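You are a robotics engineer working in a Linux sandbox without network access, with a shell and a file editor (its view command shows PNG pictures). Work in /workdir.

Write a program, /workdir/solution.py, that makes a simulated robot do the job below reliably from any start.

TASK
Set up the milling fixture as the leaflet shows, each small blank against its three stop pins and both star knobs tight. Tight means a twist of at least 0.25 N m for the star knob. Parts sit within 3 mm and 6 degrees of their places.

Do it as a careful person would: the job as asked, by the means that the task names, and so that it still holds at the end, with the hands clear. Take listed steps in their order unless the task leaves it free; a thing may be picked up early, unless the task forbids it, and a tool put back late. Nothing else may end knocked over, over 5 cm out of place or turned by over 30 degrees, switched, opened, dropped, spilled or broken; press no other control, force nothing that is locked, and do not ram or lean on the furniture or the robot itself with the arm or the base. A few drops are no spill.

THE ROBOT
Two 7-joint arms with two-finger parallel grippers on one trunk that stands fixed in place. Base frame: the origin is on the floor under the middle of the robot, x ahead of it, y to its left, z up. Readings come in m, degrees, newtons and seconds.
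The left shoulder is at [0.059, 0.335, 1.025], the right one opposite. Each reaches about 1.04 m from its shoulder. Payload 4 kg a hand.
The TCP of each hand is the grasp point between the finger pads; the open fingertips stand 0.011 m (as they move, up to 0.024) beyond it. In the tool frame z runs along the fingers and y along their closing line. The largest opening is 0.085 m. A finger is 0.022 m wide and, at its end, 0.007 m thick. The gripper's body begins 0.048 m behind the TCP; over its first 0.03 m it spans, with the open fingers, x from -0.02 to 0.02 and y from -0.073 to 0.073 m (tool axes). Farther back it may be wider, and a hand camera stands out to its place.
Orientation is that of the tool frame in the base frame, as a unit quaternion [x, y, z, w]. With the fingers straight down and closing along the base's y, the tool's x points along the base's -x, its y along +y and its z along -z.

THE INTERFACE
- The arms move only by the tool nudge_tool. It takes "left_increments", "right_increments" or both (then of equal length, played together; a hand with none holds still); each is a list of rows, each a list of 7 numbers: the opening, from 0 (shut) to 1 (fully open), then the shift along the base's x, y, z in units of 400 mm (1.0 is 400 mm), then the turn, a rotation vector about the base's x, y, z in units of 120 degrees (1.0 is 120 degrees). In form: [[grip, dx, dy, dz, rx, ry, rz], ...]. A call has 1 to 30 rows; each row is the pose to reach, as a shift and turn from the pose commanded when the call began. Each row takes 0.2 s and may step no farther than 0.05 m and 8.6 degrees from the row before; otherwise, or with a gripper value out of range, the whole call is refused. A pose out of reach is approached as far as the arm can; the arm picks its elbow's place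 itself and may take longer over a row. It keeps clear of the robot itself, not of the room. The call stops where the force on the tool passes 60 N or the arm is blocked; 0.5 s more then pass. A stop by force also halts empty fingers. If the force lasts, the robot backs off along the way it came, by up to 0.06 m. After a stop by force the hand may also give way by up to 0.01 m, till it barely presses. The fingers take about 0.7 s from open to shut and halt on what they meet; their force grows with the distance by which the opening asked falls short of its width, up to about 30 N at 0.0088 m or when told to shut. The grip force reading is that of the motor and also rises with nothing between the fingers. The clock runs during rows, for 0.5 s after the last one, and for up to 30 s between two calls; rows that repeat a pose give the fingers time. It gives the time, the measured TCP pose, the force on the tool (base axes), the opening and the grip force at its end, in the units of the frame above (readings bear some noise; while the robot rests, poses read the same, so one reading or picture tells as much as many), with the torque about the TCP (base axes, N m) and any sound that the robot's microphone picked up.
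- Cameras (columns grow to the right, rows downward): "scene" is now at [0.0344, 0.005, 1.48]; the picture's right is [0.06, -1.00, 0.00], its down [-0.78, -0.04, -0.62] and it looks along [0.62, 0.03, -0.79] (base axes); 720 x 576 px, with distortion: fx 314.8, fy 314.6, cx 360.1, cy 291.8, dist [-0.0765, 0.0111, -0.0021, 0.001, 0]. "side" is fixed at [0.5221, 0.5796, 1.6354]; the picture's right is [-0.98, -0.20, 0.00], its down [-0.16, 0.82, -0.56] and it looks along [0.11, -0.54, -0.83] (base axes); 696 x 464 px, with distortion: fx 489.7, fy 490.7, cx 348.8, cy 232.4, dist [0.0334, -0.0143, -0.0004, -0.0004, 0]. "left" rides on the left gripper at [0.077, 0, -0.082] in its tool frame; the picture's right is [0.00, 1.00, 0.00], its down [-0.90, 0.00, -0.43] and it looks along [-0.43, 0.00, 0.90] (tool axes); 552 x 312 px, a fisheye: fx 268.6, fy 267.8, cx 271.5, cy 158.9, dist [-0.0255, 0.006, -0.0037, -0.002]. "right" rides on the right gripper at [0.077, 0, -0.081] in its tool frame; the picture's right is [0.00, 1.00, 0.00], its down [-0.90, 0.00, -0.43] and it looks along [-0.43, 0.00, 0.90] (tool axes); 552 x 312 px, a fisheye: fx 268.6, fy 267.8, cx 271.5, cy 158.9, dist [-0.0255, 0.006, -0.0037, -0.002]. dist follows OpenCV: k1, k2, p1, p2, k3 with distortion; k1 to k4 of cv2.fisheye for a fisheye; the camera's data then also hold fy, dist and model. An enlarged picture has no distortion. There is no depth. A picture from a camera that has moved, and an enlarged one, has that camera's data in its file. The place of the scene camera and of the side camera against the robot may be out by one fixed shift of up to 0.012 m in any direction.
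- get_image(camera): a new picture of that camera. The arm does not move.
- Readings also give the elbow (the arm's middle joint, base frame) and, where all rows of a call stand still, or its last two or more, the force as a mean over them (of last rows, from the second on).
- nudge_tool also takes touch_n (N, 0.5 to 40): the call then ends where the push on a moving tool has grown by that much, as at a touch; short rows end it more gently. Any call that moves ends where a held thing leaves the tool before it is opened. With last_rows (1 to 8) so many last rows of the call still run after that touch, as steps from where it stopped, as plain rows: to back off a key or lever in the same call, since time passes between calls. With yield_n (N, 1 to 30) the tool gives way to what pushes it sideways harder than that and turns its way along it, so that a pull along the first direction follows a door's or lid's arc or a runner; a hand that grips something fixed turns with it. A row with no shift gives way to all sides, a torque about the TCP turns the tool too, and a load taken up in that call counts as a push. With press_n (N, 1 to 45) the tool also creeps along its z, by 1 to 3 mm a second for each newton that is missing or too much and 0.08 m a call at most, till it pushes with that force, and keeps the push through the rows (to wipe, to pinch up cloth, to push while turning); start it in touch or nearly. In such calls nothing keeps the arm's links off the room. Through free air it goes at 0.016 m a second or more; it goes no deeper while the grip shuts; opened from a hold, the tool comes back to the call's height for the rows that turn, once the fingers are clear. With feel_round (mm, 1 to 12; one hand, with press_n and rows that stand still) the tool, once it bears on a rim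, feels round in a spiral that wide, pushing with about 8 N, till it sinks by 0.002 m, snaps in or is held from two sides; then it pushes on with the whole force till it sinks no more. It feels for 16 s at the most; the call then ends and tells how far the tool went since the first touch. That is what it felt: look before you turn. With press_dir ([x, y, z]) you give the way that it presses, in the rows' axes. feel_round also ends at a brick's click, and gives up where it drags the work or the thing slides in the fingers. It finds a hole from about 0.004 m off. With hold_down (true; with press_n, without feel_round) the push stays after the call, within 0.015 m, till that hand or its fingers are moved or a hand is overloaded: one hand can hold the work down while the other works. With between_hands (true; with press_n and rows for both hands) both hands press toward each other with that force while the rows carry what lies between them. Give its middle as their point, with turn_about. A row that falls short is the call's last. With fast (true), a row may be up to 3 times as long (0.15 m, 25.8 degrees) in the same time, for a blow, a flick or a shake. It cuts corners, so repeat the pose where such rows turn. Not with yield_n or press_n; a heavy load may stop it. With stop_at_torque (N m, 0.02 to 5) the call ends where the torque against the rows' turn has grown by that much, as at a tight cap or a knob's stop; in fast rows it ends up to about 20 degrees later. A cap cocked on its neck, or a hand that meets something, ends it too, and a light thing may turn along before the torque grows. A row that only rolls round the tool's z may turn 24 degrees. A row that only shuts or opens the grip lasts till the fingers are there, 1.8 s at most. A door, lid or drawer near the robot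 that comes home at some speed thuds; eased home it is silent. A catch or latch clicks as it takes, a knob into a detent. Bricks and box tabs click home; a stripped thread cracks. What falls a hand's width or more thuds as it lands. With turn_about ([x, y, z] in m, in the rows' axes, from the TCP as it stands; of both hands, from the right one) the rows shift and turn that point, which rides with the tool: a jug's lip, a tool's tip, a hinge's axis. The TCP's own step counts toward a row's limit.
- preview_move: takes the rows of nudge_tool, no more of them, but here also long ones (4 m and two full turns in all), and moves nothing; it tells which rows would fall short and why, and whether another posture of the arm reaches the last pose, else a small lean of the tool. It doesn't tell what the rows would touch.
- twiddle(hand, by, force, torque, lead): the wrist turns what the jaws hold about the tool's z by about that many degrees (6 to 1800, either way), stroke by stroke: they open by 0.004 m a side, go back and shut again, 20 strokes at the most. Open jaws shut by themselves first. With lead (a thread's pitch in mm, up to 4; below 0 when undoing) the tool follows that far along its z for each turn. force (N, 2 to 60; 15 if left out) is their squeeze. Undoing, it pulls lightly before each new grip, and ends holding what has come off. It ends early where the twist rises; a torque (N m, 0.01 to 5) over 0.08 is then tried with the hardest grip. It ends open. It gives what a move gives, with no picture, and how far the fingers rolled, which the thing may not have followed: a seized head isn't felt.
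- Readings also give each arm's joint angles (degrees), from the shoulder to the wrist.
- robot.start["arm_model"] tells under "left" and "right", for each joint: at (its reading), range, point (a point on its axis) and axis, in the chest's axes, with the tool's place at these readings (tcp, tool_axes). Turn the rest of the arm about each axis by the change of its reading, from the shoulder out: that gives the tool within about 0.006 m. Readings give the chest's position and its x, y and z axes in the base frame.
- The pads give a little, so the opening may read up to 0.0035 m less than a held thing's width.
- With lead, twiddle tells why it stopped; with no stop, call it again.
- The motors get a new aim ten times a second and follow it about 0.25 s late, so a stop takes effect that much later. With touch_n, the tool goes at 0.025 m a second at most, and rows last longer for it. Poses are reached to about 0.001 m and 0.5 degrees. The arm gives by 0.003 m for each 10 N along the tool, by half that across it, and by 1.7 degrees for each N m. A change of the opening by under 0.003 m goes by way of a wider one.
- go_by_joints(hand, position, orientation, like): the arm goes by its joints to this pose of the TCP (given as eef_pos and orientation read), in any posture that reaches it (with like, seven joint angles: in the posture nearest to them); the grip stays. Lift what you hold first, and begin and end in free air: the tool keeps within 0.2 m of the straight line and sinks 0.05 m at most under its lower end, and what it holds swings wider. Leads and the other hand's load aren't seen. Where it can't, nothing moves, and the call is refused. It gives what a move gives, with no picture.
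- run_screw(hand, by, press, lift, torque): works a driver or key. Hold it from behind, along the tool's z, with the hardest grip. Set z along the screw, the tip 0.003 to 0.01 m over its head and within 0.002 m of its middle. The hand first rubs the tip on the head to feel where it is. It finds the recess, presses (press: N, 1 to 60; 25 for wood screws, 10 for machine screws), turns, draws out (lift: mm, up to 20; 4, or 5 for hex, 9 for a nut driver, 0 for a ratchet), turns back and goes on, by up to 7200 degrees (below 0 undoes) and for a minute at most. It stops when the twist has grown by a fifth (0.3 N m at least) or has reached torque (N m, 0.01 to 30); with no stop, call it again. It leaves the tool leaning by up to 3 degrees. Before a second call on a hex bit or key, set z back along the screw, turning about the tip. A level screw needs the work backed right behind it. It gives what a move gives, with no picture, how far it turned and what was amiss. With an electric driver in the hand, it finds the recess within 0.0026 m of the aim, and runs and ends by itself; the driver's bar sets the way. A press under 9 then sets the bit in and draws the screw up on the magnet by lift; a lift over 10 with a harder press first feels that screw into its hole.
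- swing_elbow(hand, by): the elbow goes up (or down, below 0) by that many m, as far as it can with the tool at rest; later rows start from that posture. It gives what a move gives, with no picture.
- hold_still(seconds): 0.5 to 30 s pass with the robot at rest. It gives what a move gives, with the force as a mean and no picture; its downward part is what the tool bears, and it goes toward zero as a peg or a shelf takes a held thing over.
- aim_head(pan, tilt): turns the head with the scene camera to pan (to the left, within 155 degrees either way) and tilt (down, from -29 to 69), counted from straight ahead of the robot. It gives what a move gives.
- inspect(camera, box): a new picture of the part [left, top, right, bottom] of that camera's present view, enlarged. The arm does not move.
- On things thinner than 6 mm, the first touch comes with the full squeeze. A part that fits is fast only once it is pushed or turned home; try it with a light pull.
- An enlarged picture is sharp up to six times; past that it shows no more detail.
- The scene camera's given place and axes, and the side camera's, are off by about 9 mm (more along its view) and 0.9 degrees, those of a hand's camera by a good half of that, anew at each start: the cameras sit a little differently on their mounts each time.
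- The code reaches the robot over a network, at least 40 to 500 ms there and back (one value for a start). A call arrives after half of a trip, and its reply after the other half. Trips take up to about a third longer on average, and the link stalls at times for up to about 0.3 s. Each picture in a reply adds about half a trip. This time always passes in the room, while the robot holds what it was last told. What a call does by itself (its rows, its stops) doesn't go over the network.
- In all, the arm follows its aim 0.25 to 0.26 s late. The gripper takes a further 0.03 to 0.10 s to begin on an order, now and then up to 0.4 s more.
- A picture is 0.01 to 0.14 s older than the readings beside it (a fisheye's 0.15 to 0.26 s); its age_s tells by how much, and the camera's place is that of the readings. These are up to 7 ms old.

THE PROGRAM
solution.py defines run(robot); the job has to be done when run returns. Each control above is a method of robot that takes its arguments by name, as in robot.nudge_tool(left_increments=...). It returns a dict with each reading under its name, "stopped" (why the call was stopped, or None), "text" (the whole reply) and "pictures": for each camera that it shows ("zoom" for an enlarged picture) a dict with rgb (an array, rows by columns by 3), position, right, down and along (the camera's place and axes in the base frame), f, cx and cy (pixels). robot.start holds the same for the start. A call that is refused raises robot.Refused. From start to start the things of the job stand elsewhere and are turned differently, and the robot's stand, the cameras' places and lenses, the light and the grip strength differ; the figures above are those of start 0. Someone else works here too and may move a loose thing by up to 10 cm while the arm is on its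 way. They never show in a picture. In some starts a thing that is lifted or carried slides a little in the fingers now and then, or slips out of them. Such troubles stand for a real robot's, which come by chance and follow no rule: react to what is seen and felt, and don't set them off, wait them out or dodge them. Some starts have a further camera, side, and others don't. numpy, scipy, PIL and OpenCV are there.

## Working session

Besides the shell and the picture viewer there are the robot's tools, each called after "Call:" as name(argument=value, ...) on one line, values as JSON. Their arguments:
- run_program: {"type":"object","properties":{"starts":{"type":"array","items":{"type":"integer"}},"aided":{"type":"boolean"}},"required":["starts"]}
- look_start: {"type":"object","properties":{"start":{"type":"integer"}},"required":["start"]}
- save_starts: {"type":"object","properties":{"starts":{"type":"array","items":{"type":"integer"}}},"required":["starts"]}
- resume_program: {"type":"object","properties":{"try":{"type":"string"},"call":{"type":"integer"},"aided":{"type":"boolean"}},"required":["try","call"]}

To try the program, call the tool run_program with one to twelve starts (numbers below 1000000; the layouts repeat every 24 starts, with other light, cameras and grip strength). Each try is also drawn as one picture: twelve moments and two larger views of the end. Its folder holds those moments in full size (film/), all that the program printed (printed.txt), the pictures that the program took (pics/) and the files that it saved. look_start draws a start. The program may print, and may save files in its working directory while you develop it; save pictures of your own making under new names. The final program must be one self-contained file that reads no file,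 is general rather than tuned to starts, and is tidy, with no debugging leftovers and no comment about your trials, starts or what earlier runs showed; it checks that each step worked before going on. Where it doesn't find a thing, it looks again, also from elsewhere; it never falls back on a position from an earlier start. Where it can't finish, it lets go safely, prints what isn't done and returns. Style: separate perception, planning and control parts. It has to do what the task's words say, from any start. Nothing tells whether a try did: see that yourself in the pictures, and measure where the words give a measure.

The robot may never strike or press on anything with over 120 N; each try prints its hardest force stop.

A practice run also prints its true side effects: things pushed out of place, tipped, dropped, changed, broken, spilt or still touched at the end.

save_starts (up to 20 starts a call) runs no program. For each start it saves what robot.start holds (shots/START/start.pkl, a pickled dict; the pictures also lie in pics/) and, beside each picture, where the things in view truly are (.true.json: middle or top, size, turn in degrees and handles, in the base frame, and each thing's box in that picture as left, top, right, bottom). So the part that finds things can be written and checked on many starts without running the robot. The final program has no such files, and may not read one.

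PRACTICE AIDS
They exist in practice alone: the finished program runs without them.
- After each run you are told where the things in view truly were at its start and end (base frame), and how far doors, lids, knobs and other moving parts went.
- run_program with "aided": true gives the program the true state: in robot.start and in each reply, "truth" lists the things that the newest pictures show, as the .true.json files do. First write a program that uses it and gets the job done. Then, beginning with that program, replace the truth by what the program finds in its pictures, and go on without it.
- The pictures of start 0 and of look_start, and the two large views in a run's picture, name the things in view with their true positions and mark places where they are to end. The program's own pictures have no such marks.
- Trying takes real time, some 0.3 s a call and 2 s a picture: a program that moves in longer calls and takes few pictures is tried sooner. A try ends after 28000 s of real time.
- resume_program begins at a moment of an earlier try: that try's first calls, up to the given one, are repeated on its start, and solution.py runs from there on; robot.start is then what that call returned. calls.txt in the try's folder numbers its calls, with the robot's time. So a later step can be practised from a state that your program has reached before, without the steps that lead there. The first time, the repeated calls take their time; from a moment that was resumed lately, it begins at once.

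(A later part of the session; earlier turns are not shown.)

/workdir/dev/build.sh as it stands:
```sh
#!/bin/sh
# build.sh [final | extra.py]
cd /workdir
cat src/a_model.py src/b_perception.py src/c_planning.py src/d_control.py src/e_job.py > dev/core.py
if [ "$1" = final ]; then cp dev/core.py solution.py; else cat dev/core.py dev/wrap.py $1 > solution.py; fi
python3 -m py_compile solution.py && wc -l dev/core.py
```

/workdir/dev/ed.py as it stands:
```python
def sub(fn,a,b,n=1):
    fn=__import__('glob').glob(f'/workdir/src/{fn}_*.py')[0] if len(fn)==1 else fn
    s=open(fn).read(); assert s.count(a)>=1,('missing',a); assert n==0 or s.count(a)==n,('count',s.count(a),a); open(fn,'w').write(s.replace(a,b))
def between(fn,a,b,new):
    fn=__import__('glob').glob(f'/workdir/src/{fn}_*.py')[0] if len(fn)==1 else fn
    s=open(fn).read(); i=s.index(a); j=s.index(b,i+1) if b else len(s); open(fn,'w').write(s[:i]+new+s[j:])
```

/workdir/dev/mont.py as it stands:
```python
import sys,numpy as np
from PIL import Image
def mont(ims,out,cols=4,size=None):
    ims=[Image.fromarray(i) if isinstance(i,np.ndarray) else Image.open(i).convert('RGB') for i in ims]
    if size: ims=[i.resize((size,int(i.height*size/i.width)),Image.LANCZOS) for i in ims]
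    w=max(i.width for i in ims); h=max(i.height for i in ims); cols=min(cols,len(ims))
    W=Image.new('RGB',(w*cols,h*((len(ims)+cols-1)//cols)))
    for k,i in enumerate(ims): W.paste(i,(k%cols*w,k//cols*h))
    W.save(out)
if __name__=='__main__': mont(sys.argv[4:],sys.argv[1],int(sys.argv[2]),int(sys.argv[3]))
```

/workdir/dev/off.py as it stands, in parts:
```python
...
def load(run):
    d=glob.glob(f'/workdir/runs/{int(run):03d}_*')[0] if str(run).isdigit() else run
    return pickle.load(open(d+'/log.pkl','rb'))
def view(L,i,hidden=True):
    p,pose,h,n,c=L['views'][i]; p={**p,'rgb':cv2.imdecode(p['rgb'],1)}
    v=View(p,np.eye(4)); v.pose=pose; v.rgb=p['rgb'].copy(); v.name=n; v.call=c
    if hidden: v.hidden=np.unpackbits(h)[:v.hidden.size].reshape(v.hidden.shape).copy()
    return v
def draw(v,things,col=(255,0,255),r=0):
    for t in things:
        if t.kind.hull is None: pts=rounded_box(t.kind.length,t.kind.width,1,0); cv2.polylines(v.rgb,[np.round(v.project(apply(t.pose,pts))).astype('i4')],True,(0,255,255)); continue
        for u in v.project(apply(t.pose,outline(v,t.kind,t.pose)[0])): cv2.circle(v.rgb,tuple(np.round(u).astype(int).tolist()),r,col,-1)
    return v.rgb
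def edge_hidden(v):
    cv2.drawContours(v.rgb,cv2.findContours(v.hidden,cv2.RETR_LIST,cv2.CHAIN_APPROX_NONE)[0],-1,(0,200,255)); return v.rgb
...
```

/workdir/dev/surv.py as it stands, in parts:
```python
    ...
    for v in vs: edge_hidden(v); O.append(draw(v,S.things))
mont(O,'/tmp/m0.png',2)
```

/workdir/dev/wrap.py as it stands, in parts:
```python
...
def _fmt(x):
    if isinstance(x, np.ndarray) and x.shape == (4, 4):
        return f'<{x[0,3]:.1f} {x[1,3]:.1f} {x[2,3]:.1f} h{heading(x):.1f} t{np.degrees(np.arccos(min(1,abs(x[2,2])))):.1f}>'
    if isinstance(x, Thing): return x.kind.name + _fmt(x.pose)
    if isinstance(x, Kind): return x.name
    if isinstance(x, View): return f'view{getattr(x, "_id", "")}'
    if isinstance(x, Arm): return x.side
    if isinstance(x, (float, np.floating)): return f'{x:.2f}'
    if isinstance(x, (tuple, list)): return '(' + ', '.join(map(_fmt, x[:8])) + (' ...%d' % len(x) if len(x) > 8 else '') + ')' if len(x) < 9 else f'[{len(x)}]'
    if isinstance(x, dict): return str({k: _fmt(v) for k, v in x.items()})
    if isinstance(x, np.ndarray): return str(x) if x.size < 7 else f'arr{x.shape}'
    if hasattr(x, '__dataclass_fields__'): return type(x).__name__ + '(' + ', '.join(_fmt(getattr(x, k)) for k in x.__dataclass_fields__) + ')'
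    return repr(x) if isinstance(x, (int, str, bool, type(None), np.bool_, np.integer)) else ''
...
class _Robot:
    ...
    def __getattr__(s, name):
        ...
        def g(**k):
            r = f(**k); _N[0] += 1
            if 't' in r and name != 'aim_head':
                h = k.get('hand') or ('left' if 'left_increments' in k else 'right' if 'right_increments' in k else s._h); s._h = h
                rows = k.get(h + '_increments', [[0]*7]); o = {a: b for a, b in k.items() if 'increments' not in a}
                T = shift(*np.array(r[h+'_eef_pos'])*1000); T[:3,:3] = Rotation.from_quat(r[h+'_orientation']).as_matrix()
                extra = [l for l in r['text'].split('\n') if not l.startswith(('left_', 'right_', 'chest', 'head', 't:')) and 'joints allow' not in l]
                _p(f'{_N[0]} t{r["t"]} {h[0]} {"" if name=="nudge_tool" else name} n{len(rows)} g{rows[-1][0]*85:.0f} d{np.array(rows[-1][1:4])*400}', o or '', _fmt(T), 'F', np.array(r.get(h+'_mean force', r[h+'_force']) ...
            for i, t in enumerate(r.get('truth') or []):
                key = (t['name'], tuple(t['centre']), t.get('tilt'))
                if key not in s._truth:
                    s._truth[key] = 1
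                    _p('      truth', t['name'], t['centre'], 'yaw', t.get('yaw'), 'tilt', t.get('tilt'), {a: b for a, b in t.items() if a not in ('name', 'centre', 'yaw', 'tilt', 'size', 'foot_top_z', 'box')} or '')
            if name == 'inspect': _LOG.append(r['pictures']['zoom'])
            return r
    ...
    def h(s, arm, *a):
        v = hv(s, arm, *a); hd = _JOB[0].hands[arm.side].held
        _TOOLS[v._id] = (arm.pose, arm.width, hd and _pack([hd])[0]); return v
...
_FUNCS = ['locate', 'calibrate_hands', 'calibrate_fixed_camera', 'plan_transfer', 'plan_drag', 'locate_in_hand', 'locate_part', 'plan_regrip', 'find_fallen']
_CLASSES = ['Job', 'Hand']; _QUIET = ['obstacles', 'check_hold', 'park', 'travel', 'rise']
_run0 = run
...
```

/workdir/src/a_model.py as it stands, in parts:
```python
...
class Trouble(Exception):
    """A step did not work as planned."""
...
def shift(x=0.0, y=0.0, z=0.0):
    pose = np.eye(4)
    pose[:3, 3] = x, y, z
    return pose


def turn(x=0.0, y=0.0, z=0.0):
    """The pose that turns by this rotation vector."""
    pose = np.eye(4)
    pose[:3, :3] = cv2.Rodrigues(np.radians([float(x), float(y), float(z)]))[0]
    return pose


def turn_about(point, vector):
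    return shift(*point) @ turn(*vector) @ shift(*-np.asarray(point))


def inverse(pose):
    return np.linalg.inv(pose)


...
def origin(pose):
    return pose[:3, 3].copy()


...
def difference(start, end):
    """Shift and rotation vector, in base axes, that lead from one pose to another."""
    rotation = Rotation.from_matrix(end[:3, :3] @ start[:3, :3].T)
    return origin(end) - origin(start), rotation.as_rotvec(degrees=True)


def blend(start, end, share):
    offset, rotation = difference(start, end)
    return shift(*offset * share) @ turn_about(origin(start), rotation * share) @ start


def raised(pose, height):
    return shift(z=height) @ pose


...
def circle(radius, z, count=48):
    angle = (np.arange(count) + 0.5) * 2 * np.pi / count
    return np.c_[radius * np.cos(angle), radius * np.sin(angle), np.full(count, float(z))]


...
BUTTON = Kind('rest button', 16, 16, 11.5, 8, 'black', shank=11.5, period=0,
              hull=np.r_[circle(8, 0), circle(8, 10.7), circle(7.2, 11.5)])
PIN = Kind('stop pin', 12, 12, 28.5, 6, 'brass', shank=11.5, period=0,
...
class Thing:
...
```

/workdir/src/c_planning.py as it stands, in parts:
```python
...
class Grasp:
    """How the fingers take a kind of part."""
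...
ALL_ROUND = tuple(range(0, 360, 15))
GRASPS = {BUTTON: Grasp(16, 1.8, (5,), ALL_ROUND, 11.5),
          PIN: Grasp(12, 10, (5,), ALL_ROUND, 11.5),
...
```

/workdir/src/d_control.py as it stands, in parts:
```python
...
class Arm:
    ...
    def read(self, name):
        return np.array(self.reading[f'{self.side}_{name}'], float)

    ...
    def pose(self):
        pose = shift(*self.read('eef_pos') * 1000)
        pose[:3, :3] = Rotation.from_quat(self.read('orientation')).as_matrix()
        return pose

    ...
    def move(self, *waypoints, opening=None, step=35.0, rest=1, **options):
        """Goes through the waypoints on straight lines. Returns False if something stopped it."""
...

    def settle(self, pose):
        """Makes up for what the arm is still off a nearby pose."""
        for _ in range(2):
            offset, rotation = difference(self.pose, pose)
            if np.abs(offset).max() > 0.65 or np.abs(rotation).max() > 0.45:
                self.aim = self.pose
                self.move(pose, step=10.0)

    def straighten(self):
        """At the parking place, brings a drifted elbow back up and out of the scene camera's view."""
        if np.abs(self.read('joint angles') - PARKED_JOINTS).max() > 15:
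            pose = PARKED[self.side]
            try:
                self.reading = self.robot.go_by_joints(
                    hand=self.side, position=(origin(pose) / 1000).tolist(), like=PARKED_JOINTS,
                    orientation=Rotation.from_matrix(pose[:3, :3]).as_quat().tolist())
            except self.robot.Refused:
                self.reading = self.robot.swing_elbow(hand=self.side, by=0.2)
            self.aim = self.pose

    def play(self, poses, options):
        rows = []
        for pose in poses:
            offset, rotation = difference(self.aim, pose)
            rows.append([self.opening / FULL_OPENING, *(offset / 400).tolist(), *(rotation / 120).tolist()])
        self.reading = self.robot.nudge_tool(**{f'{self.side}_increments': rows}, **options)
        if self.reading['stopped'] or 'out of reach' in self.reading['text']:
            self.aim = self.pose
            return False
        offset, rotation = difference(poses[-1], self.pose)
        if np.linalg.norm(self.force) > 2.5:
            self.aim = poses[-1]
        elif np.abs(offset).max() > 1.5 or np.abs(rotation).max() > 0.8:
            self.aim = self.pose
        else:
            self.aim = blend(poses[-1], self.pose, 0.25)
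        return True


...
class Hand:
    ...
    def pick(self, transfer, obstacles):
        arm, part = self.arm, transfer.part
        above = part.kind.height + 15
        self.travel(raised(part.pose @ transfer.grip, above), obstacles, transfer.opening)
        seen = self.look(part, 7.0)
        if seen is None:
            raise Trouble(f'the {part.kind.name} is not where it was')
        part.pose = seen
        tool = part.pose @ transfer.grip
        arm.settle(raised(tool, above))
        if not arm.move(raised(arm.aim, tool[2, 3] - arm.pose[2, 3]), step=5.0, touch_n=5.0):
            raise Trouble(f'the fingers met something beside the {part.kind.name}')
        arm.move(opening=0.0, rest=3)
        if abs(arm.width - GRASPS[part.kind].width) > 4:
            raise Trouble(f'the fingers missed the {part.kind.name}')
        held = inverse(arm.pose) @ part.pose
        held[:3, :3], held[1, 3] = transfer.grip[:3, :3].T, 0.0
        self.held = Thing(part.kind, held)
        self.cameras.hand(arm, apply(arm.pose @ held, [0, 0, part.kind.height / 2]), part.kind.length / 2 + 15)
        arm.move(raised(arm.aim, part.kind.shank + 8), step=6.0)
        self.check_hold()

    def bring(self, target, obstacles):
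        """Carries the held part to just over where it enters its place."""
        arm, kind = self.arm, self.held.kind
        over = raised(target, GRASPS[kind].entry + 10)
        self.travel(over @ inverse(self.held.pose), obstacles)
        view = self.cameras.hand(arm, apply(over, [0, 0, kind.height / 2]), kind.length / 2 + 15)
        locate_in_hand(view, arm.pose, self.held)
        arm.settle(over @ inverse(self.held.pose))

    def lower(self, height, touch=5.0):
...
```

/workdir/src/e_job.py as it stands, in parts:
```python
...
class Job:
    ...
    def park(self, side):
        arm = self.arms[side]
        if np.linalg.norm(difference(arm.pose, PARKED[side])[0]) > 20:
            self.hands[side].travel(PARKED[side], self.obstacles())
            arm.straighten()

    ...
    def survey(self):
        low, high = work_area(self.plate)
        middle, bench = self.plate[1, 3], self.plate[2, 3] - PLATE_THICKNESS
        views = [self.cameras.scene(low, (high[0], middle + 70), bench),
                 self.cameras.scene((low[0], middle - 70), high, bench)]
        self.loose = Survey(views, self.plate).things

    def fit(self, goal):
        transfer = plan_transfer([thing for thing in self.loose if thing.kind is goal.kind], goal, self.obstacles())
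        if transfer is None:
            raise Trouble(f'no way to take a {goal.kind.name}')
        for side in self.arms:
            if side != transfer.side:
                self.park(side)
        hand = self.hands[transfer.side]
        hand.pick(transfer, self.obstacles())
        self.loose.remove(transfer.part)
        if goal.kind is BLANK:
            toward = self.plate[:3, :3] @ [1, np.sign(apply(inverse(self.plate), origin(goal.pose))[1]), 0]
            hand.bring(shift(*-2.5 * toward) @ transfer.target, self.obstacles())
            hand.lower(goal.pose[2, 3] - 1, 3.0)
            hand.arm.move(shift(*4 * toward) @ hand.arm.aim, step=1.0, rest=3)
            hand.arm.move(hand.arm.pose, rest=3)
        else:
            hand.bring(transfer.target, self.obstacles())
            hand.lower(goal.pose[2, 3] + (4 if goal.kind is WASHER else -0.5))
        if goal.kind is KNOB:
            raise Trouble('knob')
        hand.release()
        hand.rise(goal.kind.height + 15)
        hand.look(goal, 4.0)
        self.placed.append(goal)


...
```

```bash
cd /workdir && grep -v truth runs/009_start4/trace.txt | sed -n '2,22p' | grep -o 'q \[.*' | cut -c1-100 | tr '\n' ' '; echo; sed -n '/## snapshot/,$p' runs/009_start4/trace.txt | cut -c1-330 | grep -v '^  *\(File\|~\|try\|job\|return\|hand\|self\|raise\)'
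```

```text
q [-2, 12, 15, 103, -5, 49, 5]   q [-15, 12, 0, 103, 0, 49, 0]   q [-5, 12, 12, 103, -4, 49, 4]   q [23, 41, 0, 76, 13, 40, -31]   q [-8, 61, -46, 55, 14, 58, 60]   q [17, 52, -18, 53, 16, 65, -7]   q [29, 46, -6, 67, 22, 42, -36]   q [45, 53, 15, 61, 22, 54, -79]   q [23, 38, 0, 98, 41, 4, -44]   q [-38, 14, -28, 102, 10, 50, -8]   q [-15, 12, 0, 102, 0, 49, 0]   q [34, 46, 9, 65, 7, 46, -33]   q [3, 62, -37, 48, 7, 59, 58]   q [28, 60, -9, 36, 9, 74, -9]   q [39, 53, 1, 52, 15, 50, -35]   q [49, 64, 19, 37, 14, 70, -76]   q [34, 43, 3, 88, 32, 10, -42]   q [-26, 13, -13, 102, 4, 49, -3]   
## snapshot 34 0
>> fit rest button<754.6 -0.2 765.6 h-0.1 t0.0>
  = plan_transfer (rest button<604.6 241.1 758.9 h74.6 t0.0>, rest button<560.2 253.4 758.9 h74.6 t0.0>, rest button<616.8 285.4 758.9 h74.6 t0.0>, rest button<572.5 297.7 758.9 h74.6 t0.0>, rest button<629.1 329.8 758.9 h74.6 t0.0>, rest button<584.7 342.0 758.9 h74.6 t0.0>) rest button<754.6 -0.2 765.6 h-0.1 t0.0> [33] -> Tran
>> pick Transfer('left', rest button<629.1 329.8 758.9 h74.6 t0.0>, <-1.8 6.6 28.5 h-75.0 t29.0>, 31, <754.6 -0.2 765.6 h89.9 t0.0>, 1.27) [33]
35 t69.2 l  n10 g31 d[ 122.7 -120.5 -185.8]  <622.0 329.6 814.9 h-0.4 t29.1> F [ 0.4 -0.3 -0.6] T [0.01, 0.0, 0.01] w30.8/0 q [0, 37, 0, 112, 3, 0, -3]  
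>> look rest button<629.1 329.8 758.9 h74.6 t0.0> 7.00
  = locate view16 rest button<629.1 329.8 758.9 h74.6 t0.0> 7.00 6.00 -> (<627.5 329.3 758.9 h74.6 t0.0>, 0.71) 0.0s
  = look  rest button<629.1 329.8 758.9 h74.6 t0.0> 7.00 -> <627.5 329.3 758.9 h74.6 t0.0> 0.0s
37 t70.6 l  n2 g31 d[-1.4 -0.2 -1. ]  <621.2 329.7 813.9 h-0.1 t29.1> F [ 0.1 -0.8 -0.2] T [-0.01, 0.0, -0.04] w30.8/0 q [-1, 37, -1, 113, 3, 0, -2]  
38 t72.7 l  n7 g31 d[  0.    0.  -26.5] {'touch_n': 5.0} <621.4 329.4 788.1 h-0.1 t29.1> F [ 0.7  0.1 -0.3] T [-0.01, -0.02, 0.02] w30.8/0 q [-1, 41, 0, 113, 3, -3, -2]  
39 t74.3 l  n3 g0 d[0. 0. 0.]  <621.4 329.5 788.1 h-0.1 t29.1> F [ 0.  -0.2  0.1] T [0.01, -0.03, 0.0] w15.9/32 q [-1, 41, 0, 113, 3, -3, -2]  
41 t76.3 l  n5 g0 d[ 0.   0.  19.5]  <621.8 330.3 807.3 h-0.1 t29.2> F [ 0.4  0.3 -0.9] T [-0.01, 0.0, 0.02] w15.9/32 q [-1, 38, -1, 113, 3, 0, -2]  
      truth rest button [0.628, 0.33, 0.778] yaw -105.0 tilt 0 
>> bring <754.6 -0.2 765.6 h89.9 t0.0> [32]
42 t80.9 l  n19 g0 d[ 127.5 -331.5    9. ]  <748.7 -4.5 814.9 h14.9 t29.2> F [ 0.1 -0.1 -0.6] T [0.0, 0.02, 0.0] w15.9/32 q [44, 63, 26, 53, -1, 46, -50]  
      truth rest button [0.755, -0.003, 0.785] yaw -90.0 tilt 0 
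  = locate_in_hand view18 <748.7 -4.5 814.9 h14.9 t29.2> rest button<-8.9 0.0 28.5 h-76.8 t29.0> -> (<0.2 -0.7 -0.4 h0.1 t5.9>, 0.79) 0.0s
44 t82.2 l  n2 g0 d[0.1 2.7 1.4]  <749.1 -0.9 816.3 h15.0 t28.6> F [-1.1  0.5  1.2] T [-0.01, 0.05, 0.02] w15.9/32 q [43, 63, 25, 53, -1, 46, -49]  
      truth rest button [0.755, 0.001, 0.786] yaw -90.0 tilt 1 
45 t83.3 l  n2 g0 d[-0.3 -0.9  0. ]  <748.9 -1.1 816.2 h14.8 t29.2> F [ 0.  -0.4 -0.9] T [0.02, -0.01, 0.02] w15.9/32 q [43, 63, 25, 53, -1, 46, -50]  
>> lower 765.12
46 t86.2 l  n11 g0 d[  0.    0.  -21.9] {'touch_n': 5.0} <748.4 -1.5 795.0 h14.9 t29.4> F [ 2.2 -2.   0.5] T [-0.06, -0.07, -0.02] w15.9/32 q [44, 65, 25, 54, -1, 43, -50]  
      truth rest button [0.755, 0.0, 0.766] yaw -90.0 tilt 0 
  = lower  765.12 -> 0.74 0.0s
>> release
47 t87.7 l  n3 g23 d[0. 0. 0.]  <747.2 -0.5 793.9 h14.9 t29.4> F [ 0.4 -0.2  0.3] T [-0.01, 0.02, -0.02] w22.8/0 q [44, 65, 25, 55, -1, 42, -50]  
      truth rest button [0.755, 0.0, 0.765] yaw -91.0 tilt 0 
48 t89.3 l  n5 g23 d[ 0.   0.  26.5]  <748.0 -1.0 821.0 h14.9 t29.4> F [-0.1 -0.1  0.1] T [0.01, 0.01, 0.0] w22.8/0 q [44, 63, 25, 54, -1, 45, -50]  
>> look rest button<754.6 -0.2 765.6 h-0.1 t0.0> 4.00
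  = locate view19 rest button<754.6 -0.2 765.6 h-0.1 t0.0> 4.00 6.00 -> (<754.9 -0.0 765.6 h-0.1 t0.0>, 0.50) 0.0s
## snapshot 49 1
>> fit rest button<722.6 -14.2 765.6 h-0.1 t0.0>
  = plan_transfer (rest button<604.6 241.1 758.9 h74.6 t0.0>, rest button<560.2 253.4 758.9 h74.6 t0.0>, rest button<616.8 285.4 758.9 h74.6 t0.0>, rest button<572.5 297.7 758.9 h74.6 t0.0>, rest button<584.7 342.0 758.9 h74.6 t0.0>) rest button<722.6 -14.2 765.6 h-0.1 t0.0> [33] -> Transfer('left', rest button<584.7 342.0 758.9
>> pick Transfer('left', rest button<584.7 342.0 758.9 h74.6 t0.0>, <-1.1 4.0 28.6 h-75.0 t22.0>, 31, <722.6 -14.2 765.6 h89.9 t0.0>, 1.15) [33]
50 t94.0 l  n17 g31 d[-166.8  342.7   -6.5]  <581.1 342.3 816.2 h-0.6 t21.7> F [-0.2 -0.1 -0.6] T [-0.02, -0.02, 0.01] w30.9/0 q [-3, 34, -1, 113, 0, 10, 2]  
>> look rest button<584.7 342.0 758.9 h74.6 t0.0> 7.00
  = locate view20 rest button<584.7 342.0 758.9 h74.6 t0.0> 7.00 6.00 -> (<582.8 341.2 758.9 h74.6 t0.0>, 0.83) 0.0s
  = look  rest button<584.7 342.0 758.9 h74.6 t0.0> 7.00 -> <582.8 341.2 758.9 h74.6 t0.0> 0.0s
52 t95.3 l  n2 g31 d[-2.5 -1.1 -2.2]  <578.3 339.6 812.9 h-0.6 t22.1> F [0.1 0.7 0.4] T [0.04, -0.01, 0.02] w30.9/0 q [-2, 35, -1, 114, 0, 8, 1]  
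53 t96.4 l  n2 g31 d[0.3 1.6 1.1]  <579.0 341.5 814.3 h-0.1 t22.1> F [0.6 0.5 0.5] T [0.03, 0.0, 0.01] w30.9/0 q [-2, 34, -1, 114, 0, 8, 1]  
54 t98.5 l  n7 g31 d[  0.    0.  -26.8] {'touch_n': 5.0} <580.5 342.8 786.4 h-0.1 t22.1> F [ 0.7 -0.5  0.1] T [0.03, 0.01, 0.01] w30.9/0 q [-3, 38, -1, 114, 0, 4, 1]  
55 t100.2 l  n3 g0 d[0. 0. 0.]  <580.4 342.7 786.5 h-0.1 t22.1> F [-0.2 -0.1  0.1] T [-0.02, 0.01, 0.0] w16.1/32 q [-3, 38, -1, 114, 0, 4, 1]  
      truth rest button [0.583, 0.343, 0.759] yaw -105.0 tilt 0 
      truth rest button [0.571, 0.298, 0.759] yaw -105.0 tilt 0 
      truth rest button [0.616, 0.286, 0.759] yaw -105.0 tilt 0 
57 t102.1 l  n5 g0 d[ 0.   0.  19.5]  <579.6 342.8 805.7 h-0.1 t22.1> F [ 0.5  1.1 -0.1] T [0.02, -0.04, 0.01] w16.1/32 q [-3, 36, -1, 114, 0, 7, 1]  
      truth rest button [0.583, 0.343, 0.778] yaw -105.0 tilt 0 
      truth rest button [0.559, 0.254, 0.758] yaw -105.0 tilt 0 
      truth rest button [0.615, 0.286, 0.759] yaw -105.0 tilt 0 
      truth rest button [0.603, 0.242, 0.758] yaw -105.0 tilt 0 
>> bring <722.6 -14.2 765.6 h89.9 t0.0> [32]
58 t106.7 l  n19 g0 d[ 140.1 -357.6    8.8]  <720.9 -16.2 816.6 h14.6 t21.8> F [ 0.   0.1 -0.8] T [0.01, 0.0, -0.02] w16.1/32 q [40, 62, 17, 49, 0, 54, -49]  
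      truth rest button [0.724, -0.016, 0.789] yaw -91.0 tilt 1 
  = locate_in_hand view22 <720.9 -16.2 816.6 h14.6 t21.8> rest button<-8.2 0.0 26.4 h-76.0 t22.0> -> (<0.3 -0.1 -0.1 h0.0 t0.5>, 0.78) 0.0s
60 t108.1 l  n2 g0 d[-0.5  1.4 -1.9]  <719.7 -14.3 813.4 h15.1 t21.8> F [-0.2 -0.6  0.1] T [0.01, -0.02, 0.0] w15.8/32 q [40, 62, 18, 50, 0, 53, -49]  
      truth rest button [0.723, -0.014, 0.786] yaw -90.0 tilt 1 
61 t109.2 l  n2 g0 d[ 0.7 -0.5  1.3]  <721.0 -14.3 814.8 h15.1 t22.3> F [ 0.1 -0.5  0.2] T [0.01, 0.01, 0.0] w15.8/32 q [40, 62, 18, 50, 0, 53, -49]  
      truth rest button [0.724, -0.014, 0.787] yaw -90.0 tilt 0 
>> lower 765.12
62 t112.0 l  n11 g0 d[  0.    0.  -22.1] {'touch_n': 5.0} <719.9 -14.4 793.5 h15.1 t22.3> F [ 1.6 -1.8  0. ] T [-0.08, -0.01, -0.04] w15.8/32 q [41, 64, 18, 51, 0, 50, -50]  
      truth rest button [0.723, -0.014, 0.765] yaw -90.0 tilt 1 
  = lower  765.12 -> 0.81 0.0s
>> release
63 t113.5 l  n3 g23 d[0. 0. 0.]  <719.3 -13.5 793.0 h15.1 t22.3> F [ 0.2 -0.3 -0. ] T [-0.02, -0.02, -0.01] w22.8/0 q [41, 63, 18, 52, 0, 50, -50]  
      truth rest button [0.723, -0.014, 0.765] yaw -91.0 tilt 0 
64 t115.2 l  n5 g23 d[ 0.   0.  26.5]  <718.2 -13.2 819.0 h15.3 t22.3> F [-0.2  0.4  0.3] T [-0.05, 0.0, 0.01] w22.8/0 q [41, 61, 18, 51, 0, 52, -49]  
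>> look rest button<722.6 -14.2 765.6 h-0.1 t0.0> 4.00
  = locate view23 rest button<722.6 -14.2 765.6 h-0.1 t0.0> 4.00 6.00 -> (<724.5 -14.4 765.6 h-0.1 t0.0>, 0.53) 0.0s
## snapshot 65 2
>> fit rest button<688.6 -0.2 765.6 h-0.1 t0.0>
  = plan_transfer (rest button<604.6 241.1 758.9 h74.6 t0.0>, rest button<560.2 253.4 758.9 h74.6 t0.0>, rest button<616.8 285.4 758.9 h74.6 t0.0>, rest button<572.5 297.7 758.9 h74.6 t0.0>) rest button<688.6 -0.2 765.6 h-0.1 t0.0> [33] -> Transfer('left', rest button<572.5 297.7 758.9 h74.6 t0.0>, <-1.1 4.0 28.6 h-75.0 t22.0>, 
>> pick Transfer('left', rest button<572.5 297.7 758.9 h74.6 t0.0>, <-1.1 4.0 28.6 h-75.0 t22.0>, 31, <688.6 -0.2 765.6 h89.9 t0.0>, 1.43) [33]
66 t119.5 l  n16 g31 d[-149.9  310.9   -5. ]  <571.0 296.5 814.0 h-0.8 t21.9> F [ 0.8  0.1 -0.6] T [0.02, 0.01, 0.03] w30.8/0 q [5, 34, 1, 115, 4, 8, -7]  
>> look rest button<572.5 297.7 758.9 h74.6 t0.0> 7.00
  = locate view24 rest button<572.5 297.7 758.9 h74.6 t0.0> 7.00 6.00 -> (<570.3 297.9 758.9 h74.6 t0.0>, 0.74) 0.0s
  = look  rest button<572.5 297.7 758.9 h74.6 t0.0> 7.00 -> <570.3 297.9 758.9 h74.6 t0.0> 0.0s
68 t120.9 l  n2 g31 d[-4.8  1.4  0. ]  <565.8 297.3 813.5 h-0.3 t21.9> F [ 0.  -0.1 -0.8] T [0.01, 0.04, 0.0] w30.8/0 q [5, 34, 1, 116, 4, 7, -8]  
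69 t123.0 l  n7 g31 d[  0.   0. -26.] {'touch_n': 5.0} <565.4 297.2 789.0 h-0.3 t21.9> F [ 0.3  0.4 -0.2] T [-0.02, -0.01, 0.0] w30.8/0 q [6, 37, 2, 117, 4, 3, -8]  
70 t124.7 l  n3 g0 d[0. 0. 0.]  <565.5 297.2 789.3 h-0.3 t21.9> F [0.1 0.1 0. ] T [0.01, -0.03, -0.01] w15.6/32 q [6, 37, 2, 117, 4, 3, -8]  
      truth rest button [0.559, 0.254, 0.759] yaw -105.0 tilt 0 
      truth rest button [0.603, 0.242, 0.759] yaw -105.0 tilt 0 
72 t126.6 l  n5 g0 d[ 0.   0.  19.5]  <565.1 299.0 807.1 h-0.3 t21.9> F [ 0.6 -0.1  0.2] T [-0.04, -0.04, 0.0] w0.0/26 q [5, 34, 1, 116, 4, 6, -8]  
      truth rest button [0.571, 0.299, 0.759] yaw -90.0 tilt 0 
!! pick Slipped a part slipped out of the fingers
!! fit Slipped a part slipped out of the fingers
Traceback (most recent call last):
<run_path>.Slipped: a part slipped out of the fingers
```

```bash
cd /workdir && sed -n '36,38p;72,73p' runs/009_start4/calls.txt | cut -c1-300; python3 - <<'E'
import re,numpy as np
np.set_printoptions(precision=1,suppress=True)
cum=None
for l in open('runs/009_start4/trace.txt'):
    m=re.match(r'(\d+) t\S+ l  n(\d+) g\d+ d\[(.*?)\].*?<(\S+) (\S+) (\S+) h(\S+) t(\S+)>',l)
    if m and int(m[1])>=35:
        d=np.array(m[3].split(),float); p=np.array([m[4],m[5],m[6]],float)
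        if cum is None: cum=p-d; last=cum
        cum=cum+d
        print(m[1],'n',m[2],'meas-cum',p-cum,'step err',p-last-d,'d',d); last=p
E
```

```text
36 69.4 s inspect
37 70.6 s nudge_tool
38 72.7 s nudge_tool
72 126.6 s nudge_tool
35 n 10 meas-cum [ 0.  0. -0.] step err [-0.  0. -0.] d [ 122.7 -120.5 -185.8]
37 n 2 meas-cum [ 0.6  0.3 -0. ] step err [0.6 0.3 0. ] d [-1.4 -0.2 -1. ]
38 n 7 meas-cum [ 0.8 -0.   0.7] step err [ 0.2 -0.3  0.7] d [  0.    0.  -26.5]
39 n 3 meas-cum [0.8 0.1 0.7] step err [0.  0.1 0. ] d [0. 0. 0.]
41 n 5 meas-cum [1.2 0.9 0.4] step err [ 0.4  0.8 -0.3] d [ 0.   0.  19.5]
42 n 19 meas-cum [ 0.6 -2.4 -1. ] step err [-0.6 -3.3 -1.4] d [ 127.5 -331.5    9. ]
44 n 2 meas-cum [ 0.9 -1.5 -1. ] step err [ 0.3  0.9 -0. ] d [0.1 2.7 1.4]
45 n 2 meas-cum [ 1.  -0.8 -1.1] step err [ 0.1  0.7 -0.1] d [-0.3 -0.9  0. ]
46 n 11 meas-cum [ 0.5 -1.2 -0.4] step err [-0.5 -0.4  0.7] d [  0.    0.  -21.9]
47 n 3 meas-cum [-0.7 -0.2 -1.5] step err [-1.2  1.  -1.1] d [0. 0. 0.]
48 n 5 meas-cum [ 0.1 -0.7 -0.9] step err [ 0.8 -0.5  0.6] d [ 0.   0.  26.5]
50 n 17 meas-cum [-0.  -0.1  0.8] step err [-0.1  0.6  1.7] d [-166.8  342.7   -6.5]
52 n 2 meas-cum [-0.3 -1.7 -0.3] step err [-0.3 -1.6 -1.1] d [-2.5 -1.1 -2.2]
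53 n 2 meas-cum [ 0.1 -1.4 -0. ] step err [0.4 0.3 0.3] d [0.3 1.6 1.1]
54 n 7 meas-cum [ 1.6 -0.1 -1.1] step err [ 1.5  1.3 -1.1] d [  0.    0.  -26.8]
55 n 3 meas-cum [ 1.5 -0.2 -1. ] step err [-0.1 -0.1  0.1] d [0. 0. 0.]
57 n 5 meas-cum [ 0.7 -0.1 -1.3] step err [-0.8  0.1 -0.3] d [ 0.   0.  19.5]
58 n 19 meas-cum [ 1.9 -1.5  0.8] step err [ 1.2 -1.4  2.1] d [ 140.1 -357.6    8.8]
60 n 2 meas-cum [ 1.2 -1.  -0.5] step err [-0.7  0.5 -1.3] d [-0.5  1.4 -1.9]
61 n 2 meas-cum [ 1.8 -0.5 -0.4] step err [0.6 0.5 0.1] d [ 0.7 -0.5  1.3]
62 n 11 meas-cum [ 0.7 -0.6  0.4] step err [-1.1 -0.1  0.8] d [  0.    0.  -22.1]
63 n 3 meas-cum [ 0.1  0.3 -0.1] step err [-0.6  0.9 -0.5] d [0. 0. 0.]
64 n 5 meas-cum [-1.   0.6 -0.6] step err [-1.1  0.3 -0.5] d [ 0.   0.  26.5]
66 n 16 meas-cum [ 1.7 -0.6 -0.6] step err [ 2.7 -1.2  0. ] d [-149.9  310.9   -5. ]
68 n 2 meas-cum [ 1.3 -1.2 -1.1] step err [-0.4 -0.6 -0.5] d [-4.8  1.4  0. ]
69 n 7 meas-cum [ 0.9 -1.3  0.4] step err [-0.4 -0.1  1.5] d [  0.   0. -26.]
70 n 3 meas-cum [ 1.  -1.3  0.7] step err [0.1 0.  0.3] d [0. 0. 0.]
72 n 5 meas-cum [ 0.6  0.5 -1. ] step err [-0.4  1.8 -1.7] d [ 0.   0.  19.5]
```

```bash
cd /workdir/dev && cat > show.py <<'E'
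"""show.py RUN size i j k ... : hand views with the located / held outline from the trace"""
from off import *
import re
d=glob.glob(f'/workdir/runs/{int(sys.argv[1]):03d}_*')[0] if sys.argv[1].isdigit() else '/workdir/runs/'+sys.argv[1]
L=load(d); T=open(d+'/trace.txt').read(); O=[]
known={k.name:k for k in vars(core).values() if isinstance(k,Kind)}
ids=[]
for a in sys.argv[3:]:
    p=a.split('-'); ids+=list(range(int(p[0]),int(p[-1])+1))
for i in ids:
    v=view(L,i)
    for m in re.finditer(rf'= locate\w* view{i} ([a-z ]+)<.*?-> \(?<(\S+) (\S+) (\S+) h(\S+)',T):
        if m[1] in known: draw(v,[Thing(known[m[1]],shift(*map(float,m.groups()[1:4]))@turn(z=float(m[5])))],r=1)
    t=L['tools'].get(i)
    if t and t[2]: draw(v,[Thing(known[t[2][0]],t[0]@t[2][4])],(0,255,0),1)
    edge_hidden(v); cv2.putText(v.rgb,str(i),(5,30),0,1,(255,255,0),2); O.append(v.rgb)
s=int(sys.argv[2]); mont(O,'/tmp/m0.png',1500//s,s)
E
python3 show.py 9 300 16-25
```

```text
(no output)
```

View /tmp/m0.png

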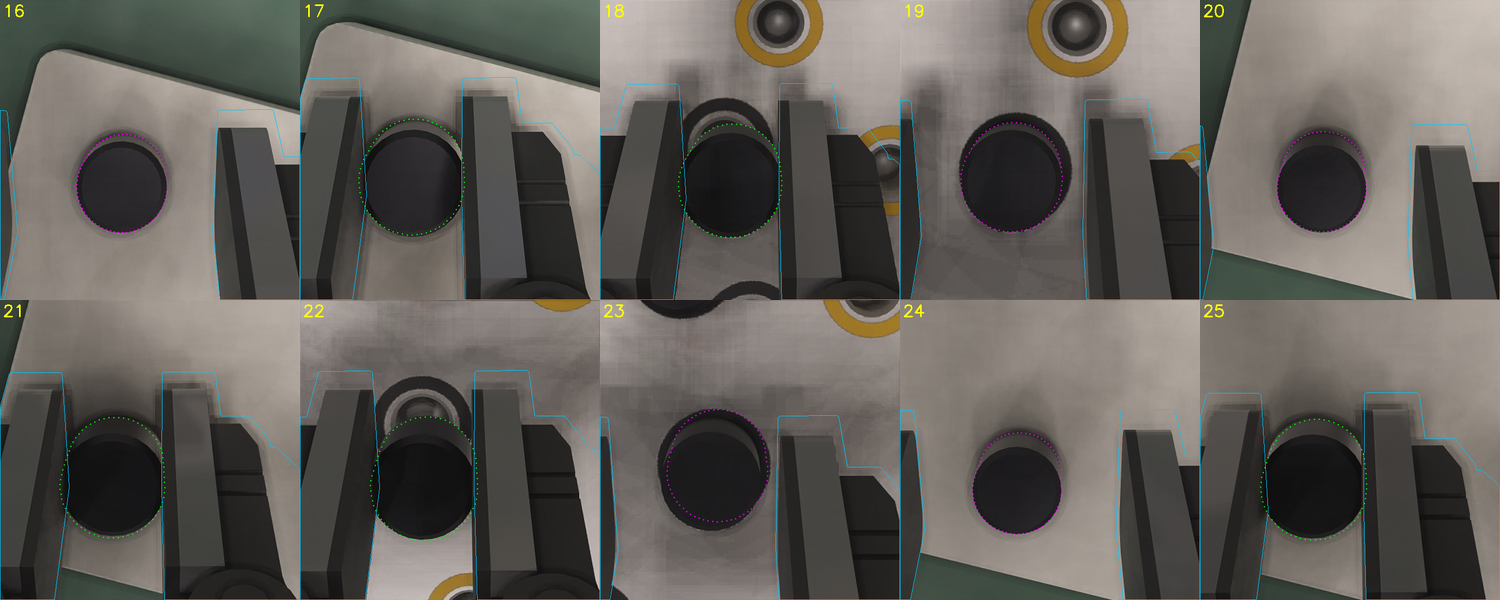

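```bash
cd /workdir/dev && python3 - <<'E'
from ed import *
sub('a',"hull=np.r_[circle(8, 0), circle(8, 10.7), circle(7.2, 11.5)])","hull=np.r_[circle(8, 10.5), circle(7.2, 11.5)])")
sub('c',"BUTTON: Grasp(16, 1.8, (5,),","BUTTON: Grasp(16, 1.3, (5.5,),")
between('d',"    def settle(self, pose):","    def straighten",'''    def settle(self, pose, within=0.6):
        """Makes up for what the arm is still off a nearby pose."""
        for _ in range(4):
            offset, rotation = difference(self.pose, pose)
            if np.abs(offset).max() < within and np.abs(rotation).max() < 0.6:
                break
            self.move(shift(*0.8 * offset) @ turn_about(origin(self.aim), 0.5 * rotation) @ self.aim, step=10.0)
            if np.linalg.norm(self.force) > 3:
                break

''')
sub('d','''        elif np.abs(offset).max() > 1.5 or np.abs(rotation).max() > 0.8:
            self.aim = self.pose
        else:
            self.aim = blend(poses[-1], self.pose, 0.25)''','''        elif np.abs(offset).max() > 3.5 or np.abs(rotation).max() > 1.5:
            self.aim = self.pose
        else:
            self.aim = blend(poses[-1], self.pose, 0.15)''')
sub('d','''        arm.settle(raised(tool, above))
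        if not arm.move(raised(arm.aim, tool[2, 3] - arm.pose[2, 3]), step=5.0, touch_n=5.0):
            raise Trouble(f'the fingers met something beside the {part.kind.name}')
''','''        arm.move(raised(tool, above - 8), tool, step=5.0, touch_n=5.0)
        if arm.pose[2, 3] > tool[2, 3] + 3:
            raise Trouble(f'the fingers met something beside the {part.kind.name}')
        arm.settle(tool)
''')
sub('d','''        arm.settle(over @ inverse(self.held.pose))
''','''        entry = raised(over, -7) @ inverse(self.held.pose)
        arm.move(entry, step=4.0, touch_n=4.0)
        arm.settle(entry)
''')
sub('e','''    def fit(self, goal):
''','''    def fit(self, goal):
        for _ in range(3):
            try:
                return self.attempt(goal)
            except Trouble as trouble:
                print(trouble)
                if str(trouble) == 'knob': raise
                for side, hand in self.hands.items():
                    self.park(side)
                self.survey()
        raise Trouble('gave up')

    def attempt(self, goal):
''')
sub('wrap.py',"if len(x) < 9 else f'[{len(x)}]'","if len(x) < 5 and not any(isinstance(t, Thing) for t in x) else f'[{len(x)}]'")
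sub('wrap.py',"_QUIET = ['obstacles',","_QUIET = ['obstacles', 'look', 'attempt', 'release',")
sub('wrap.py',"key = (t['name'], tuple(t['centre']), t.get('tilt'))\n                if key not in s._truth:","key = (t['name'], tuple(t['centre']), t.get('tilt'))\n                if not any(k[0] == key[0] and np.abs(np.subtract(k[1], key[1])).max() < (0.0005 if 'blank' in k[0] and k[1][2] > .78 else 0.0015) and abs((k[2] or 0) - (key[2] or 0)) < 2 for k in s._truth):")
sub('wrap.py',"'q', [int(v) for v in r[h+'_joint angles']],","('q %s' % [int(v) for v in r[h+'_joint angles']]) if len(rows) > 12 or name != 'nudge_tool' else '',")
sub('wrap.py',"if 'increments' not in a}","if 'increments' not in a and name != 'go_by_joints'}")
E
./build.sh
```

```text
1086 dev/core.py
```

Call:
run_program(starts=[4], aided=true)

```text
start 4: the program ran to its end; ended at 233 s after 141 calls; force stops 0; side effects: none; picture: runs/010_start4/film.png
truly, at the start (base frame, m): rest button middle [0.583, 0.341, 0.759], turned -105.0 degrees; rest button middle [0.571, 0.297, 0.759], turned -105.0 degrees; rest button middle [0.559, 0.253, 0.759], turned -105.0 degrees; rest button middle [0.628, 0.329, 0.759], turned -105.0 degrees; rest button middle [0.616, 0.285, 0.759], turned -105.0 degrees; rest button middle [0.603, 0.241, 0.759], turned -105.0 degrees; stop pin middle [0.561, -0.156, 0.767], turned -93.0 degrees; stop pin middle [0.558, -0.202, 0.767], turned -93.0 degrees; stop pin middle [0.556, -0.248, 0.767], turned -93.0 degrees; stop pin middle [0.607, -0.158, 0.767], turned -93.0 degrees; stop pin middle [0.604, -0.204, 0.767], turned -93.0 degrees; stop pin middle [0.602, -0.25, 0.767], turned -93.0 degrees; small blank middle [0.738, 0.227,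 0.75], turned -111.0 degrees; bridge clamp middle [0.822, 0.307, 0.747], turned 13.0 degrees; thick washer middle [0.546, 0.075, 0.754], turned -92.0 degrees; small blank middle [0.772, -0.156, 0.75], turned -100.0 degrees
truly, at the end (base frame, m): rest button middle [0.723, -0.014, 0.765], turned -88.0 degrees; rest button middle [0.689, 0.0, 0.765], turned -89.0 degrees; rest button middle [0.723, 0.094, 0.765], turned -120.0 degrees; rest button middle [0.755, 0.0, 0.765], turned -88.0 degrees; rest button middle [0.755, 0.08, 0.765], turned -130.0 degrees; rest button middle [0.632, 0.181, 0.748], turned 172.0 degrees; stop pin middle [0.561, -0.156, 0.767], turned -93.0 degrees; stop pin middle [0.558, -0.202, 0.767], turned -93.0 degrees; stop pin middle [0.556, -0.248, 0.767], turned -93.0 degrees; stop pin middle [0.607, -0.158, 0.767], turned -93.0 degrees; stop pin middle [0.604, -0.204, 0.767], turned -93.0 degrees; stop pin middle [0.602, -0.25, 0.767], turned -93.0 degrees; small blank middle [0.738, 0.227, 0.75], turned -111.0 degrees; bridge clamp middle [0.822, 0.307, 0.747], turned 13.0 degrees; thick washer middle [0.546, 0.075, 0.754], turned -92.0 degrees; small blank middle [0.772, -0.156, 0.75], turned -100.0 degrees
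a part slipped out of the fingers
no way to take a rest button
no way to take a rest button
no way to take a rest button
Traceback (most recent call last):
  File "solution.py", line 1195, in run
    try: globals().get('_main', _run0)(_Robot(robot))
         ~~~~~~~~~~~~~~~~~~~~~~~~~~~~~^^^^^^^^^^^^^^^
  File "solution.py", line 1086, in run
    job.fit(goal)
    ~~~~~~~^^^^^^
  File "solution.py", line 1171, in ft
    return fit(s, *a)
  File "solution.py", line 1115, in g
    try: r = f(*a, **k)
             ~^^^^^^^^^
  File "solution.py", line 1051, in fit
    raise Trouble('gave up')
<run_path>.Trouble: gave up
real 195s cpu 24s
```

```bash
cd /workdir && grep -n 'snapshot\|= lower\|in_hand' runs/010_start4/trace.txt | sed 's/view.*->/->/' | tr '\n' ';' | cut -c1-1500; echo; awk '/## snapshot .* 2$/,/= locate view2[6-9]/' runs/010_start4/trace.txt | cut -c1-300 | head -34
```

```text
42:## snapshot 34 0;73:  = locate_in_hand -> (<0.1 -0.8 -0.1 h0.0 t0.1>, 1.00) 0.0s;83:  = lower  764.82 -> 0.42 0.0s;87:## snapshot 62 1;104:  = locate_in_hand -> (<-0.1 -0.0 0.4 h0.0 t0.0>, 0.85) 0.0s;113:  = lower  764.82 -> 8.70 0.0s;118:## snapshot 82 2;136:  = locate_in_hand -> (<-0.3 -0.3 0.0 h0.0 t0.3>, 0.90) 0.0s;142:  = lower  764.82 -> 0.82 0.0s;146:## snapshot 97 3;163:  = locate_in_hand -> (<-0.4 0.2 -0.1 h0.0 t0.1>, 0.96) 0.0s;172:  = lower  764.82 -> 7.62 0.0s;177:## snapshot 116 4;194:  = locate_in_hand -> (<-0.6 0.4 0.1 h0.0 t0.3>, 0.98) 0.0s;201:  = lower  764.82 -> -0.01 0.0s;205:## snapshot 134 5;

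## snapshot 82 2
>> fit rest button<688.7 -0.3 765.3 h-0.1 t0.0>
  = plan_transfer [3] rest button<688.7 -0.3 765.3 h-0.1 t0.0> [32] -> Transfer('left', rest button<572.5 297.6 758.6 h74.5 t0.0>, <-0.9 3.5 28.1 h-75.0 t22.0>, 31, <688.7 -0.3 765.3 h89.9 t0.0>, 1.66) 0.2s
>> pick Transfer('left', rest button<572.5 297.6 758.6 h74.5 t0.0>, <-0.9 3.5 28.1 h-75.0 t22.0>, 31, <688.7 -0.3 765.3 h89.9 t0.0>, 1.66) [32]
83 t149.6 l  n16 g31 d[-151.1  312.9  -15.1]  <570.5 297.7 813.2 h-0.6 t22.3> F [ 0.6 -0.2 -0.7] T [-0.02, -0.04, -0.04] w30.8/0 q [5, 34, 1, 115, 2, 7, -6]  
  = locate view28 rest button<572.5 297.6 758.6 h74.5 t0.0> 7.00 6.00 -> (<570.0 295.8 758.6 h74.5 t0.0>, 1.00) 0.0s
```

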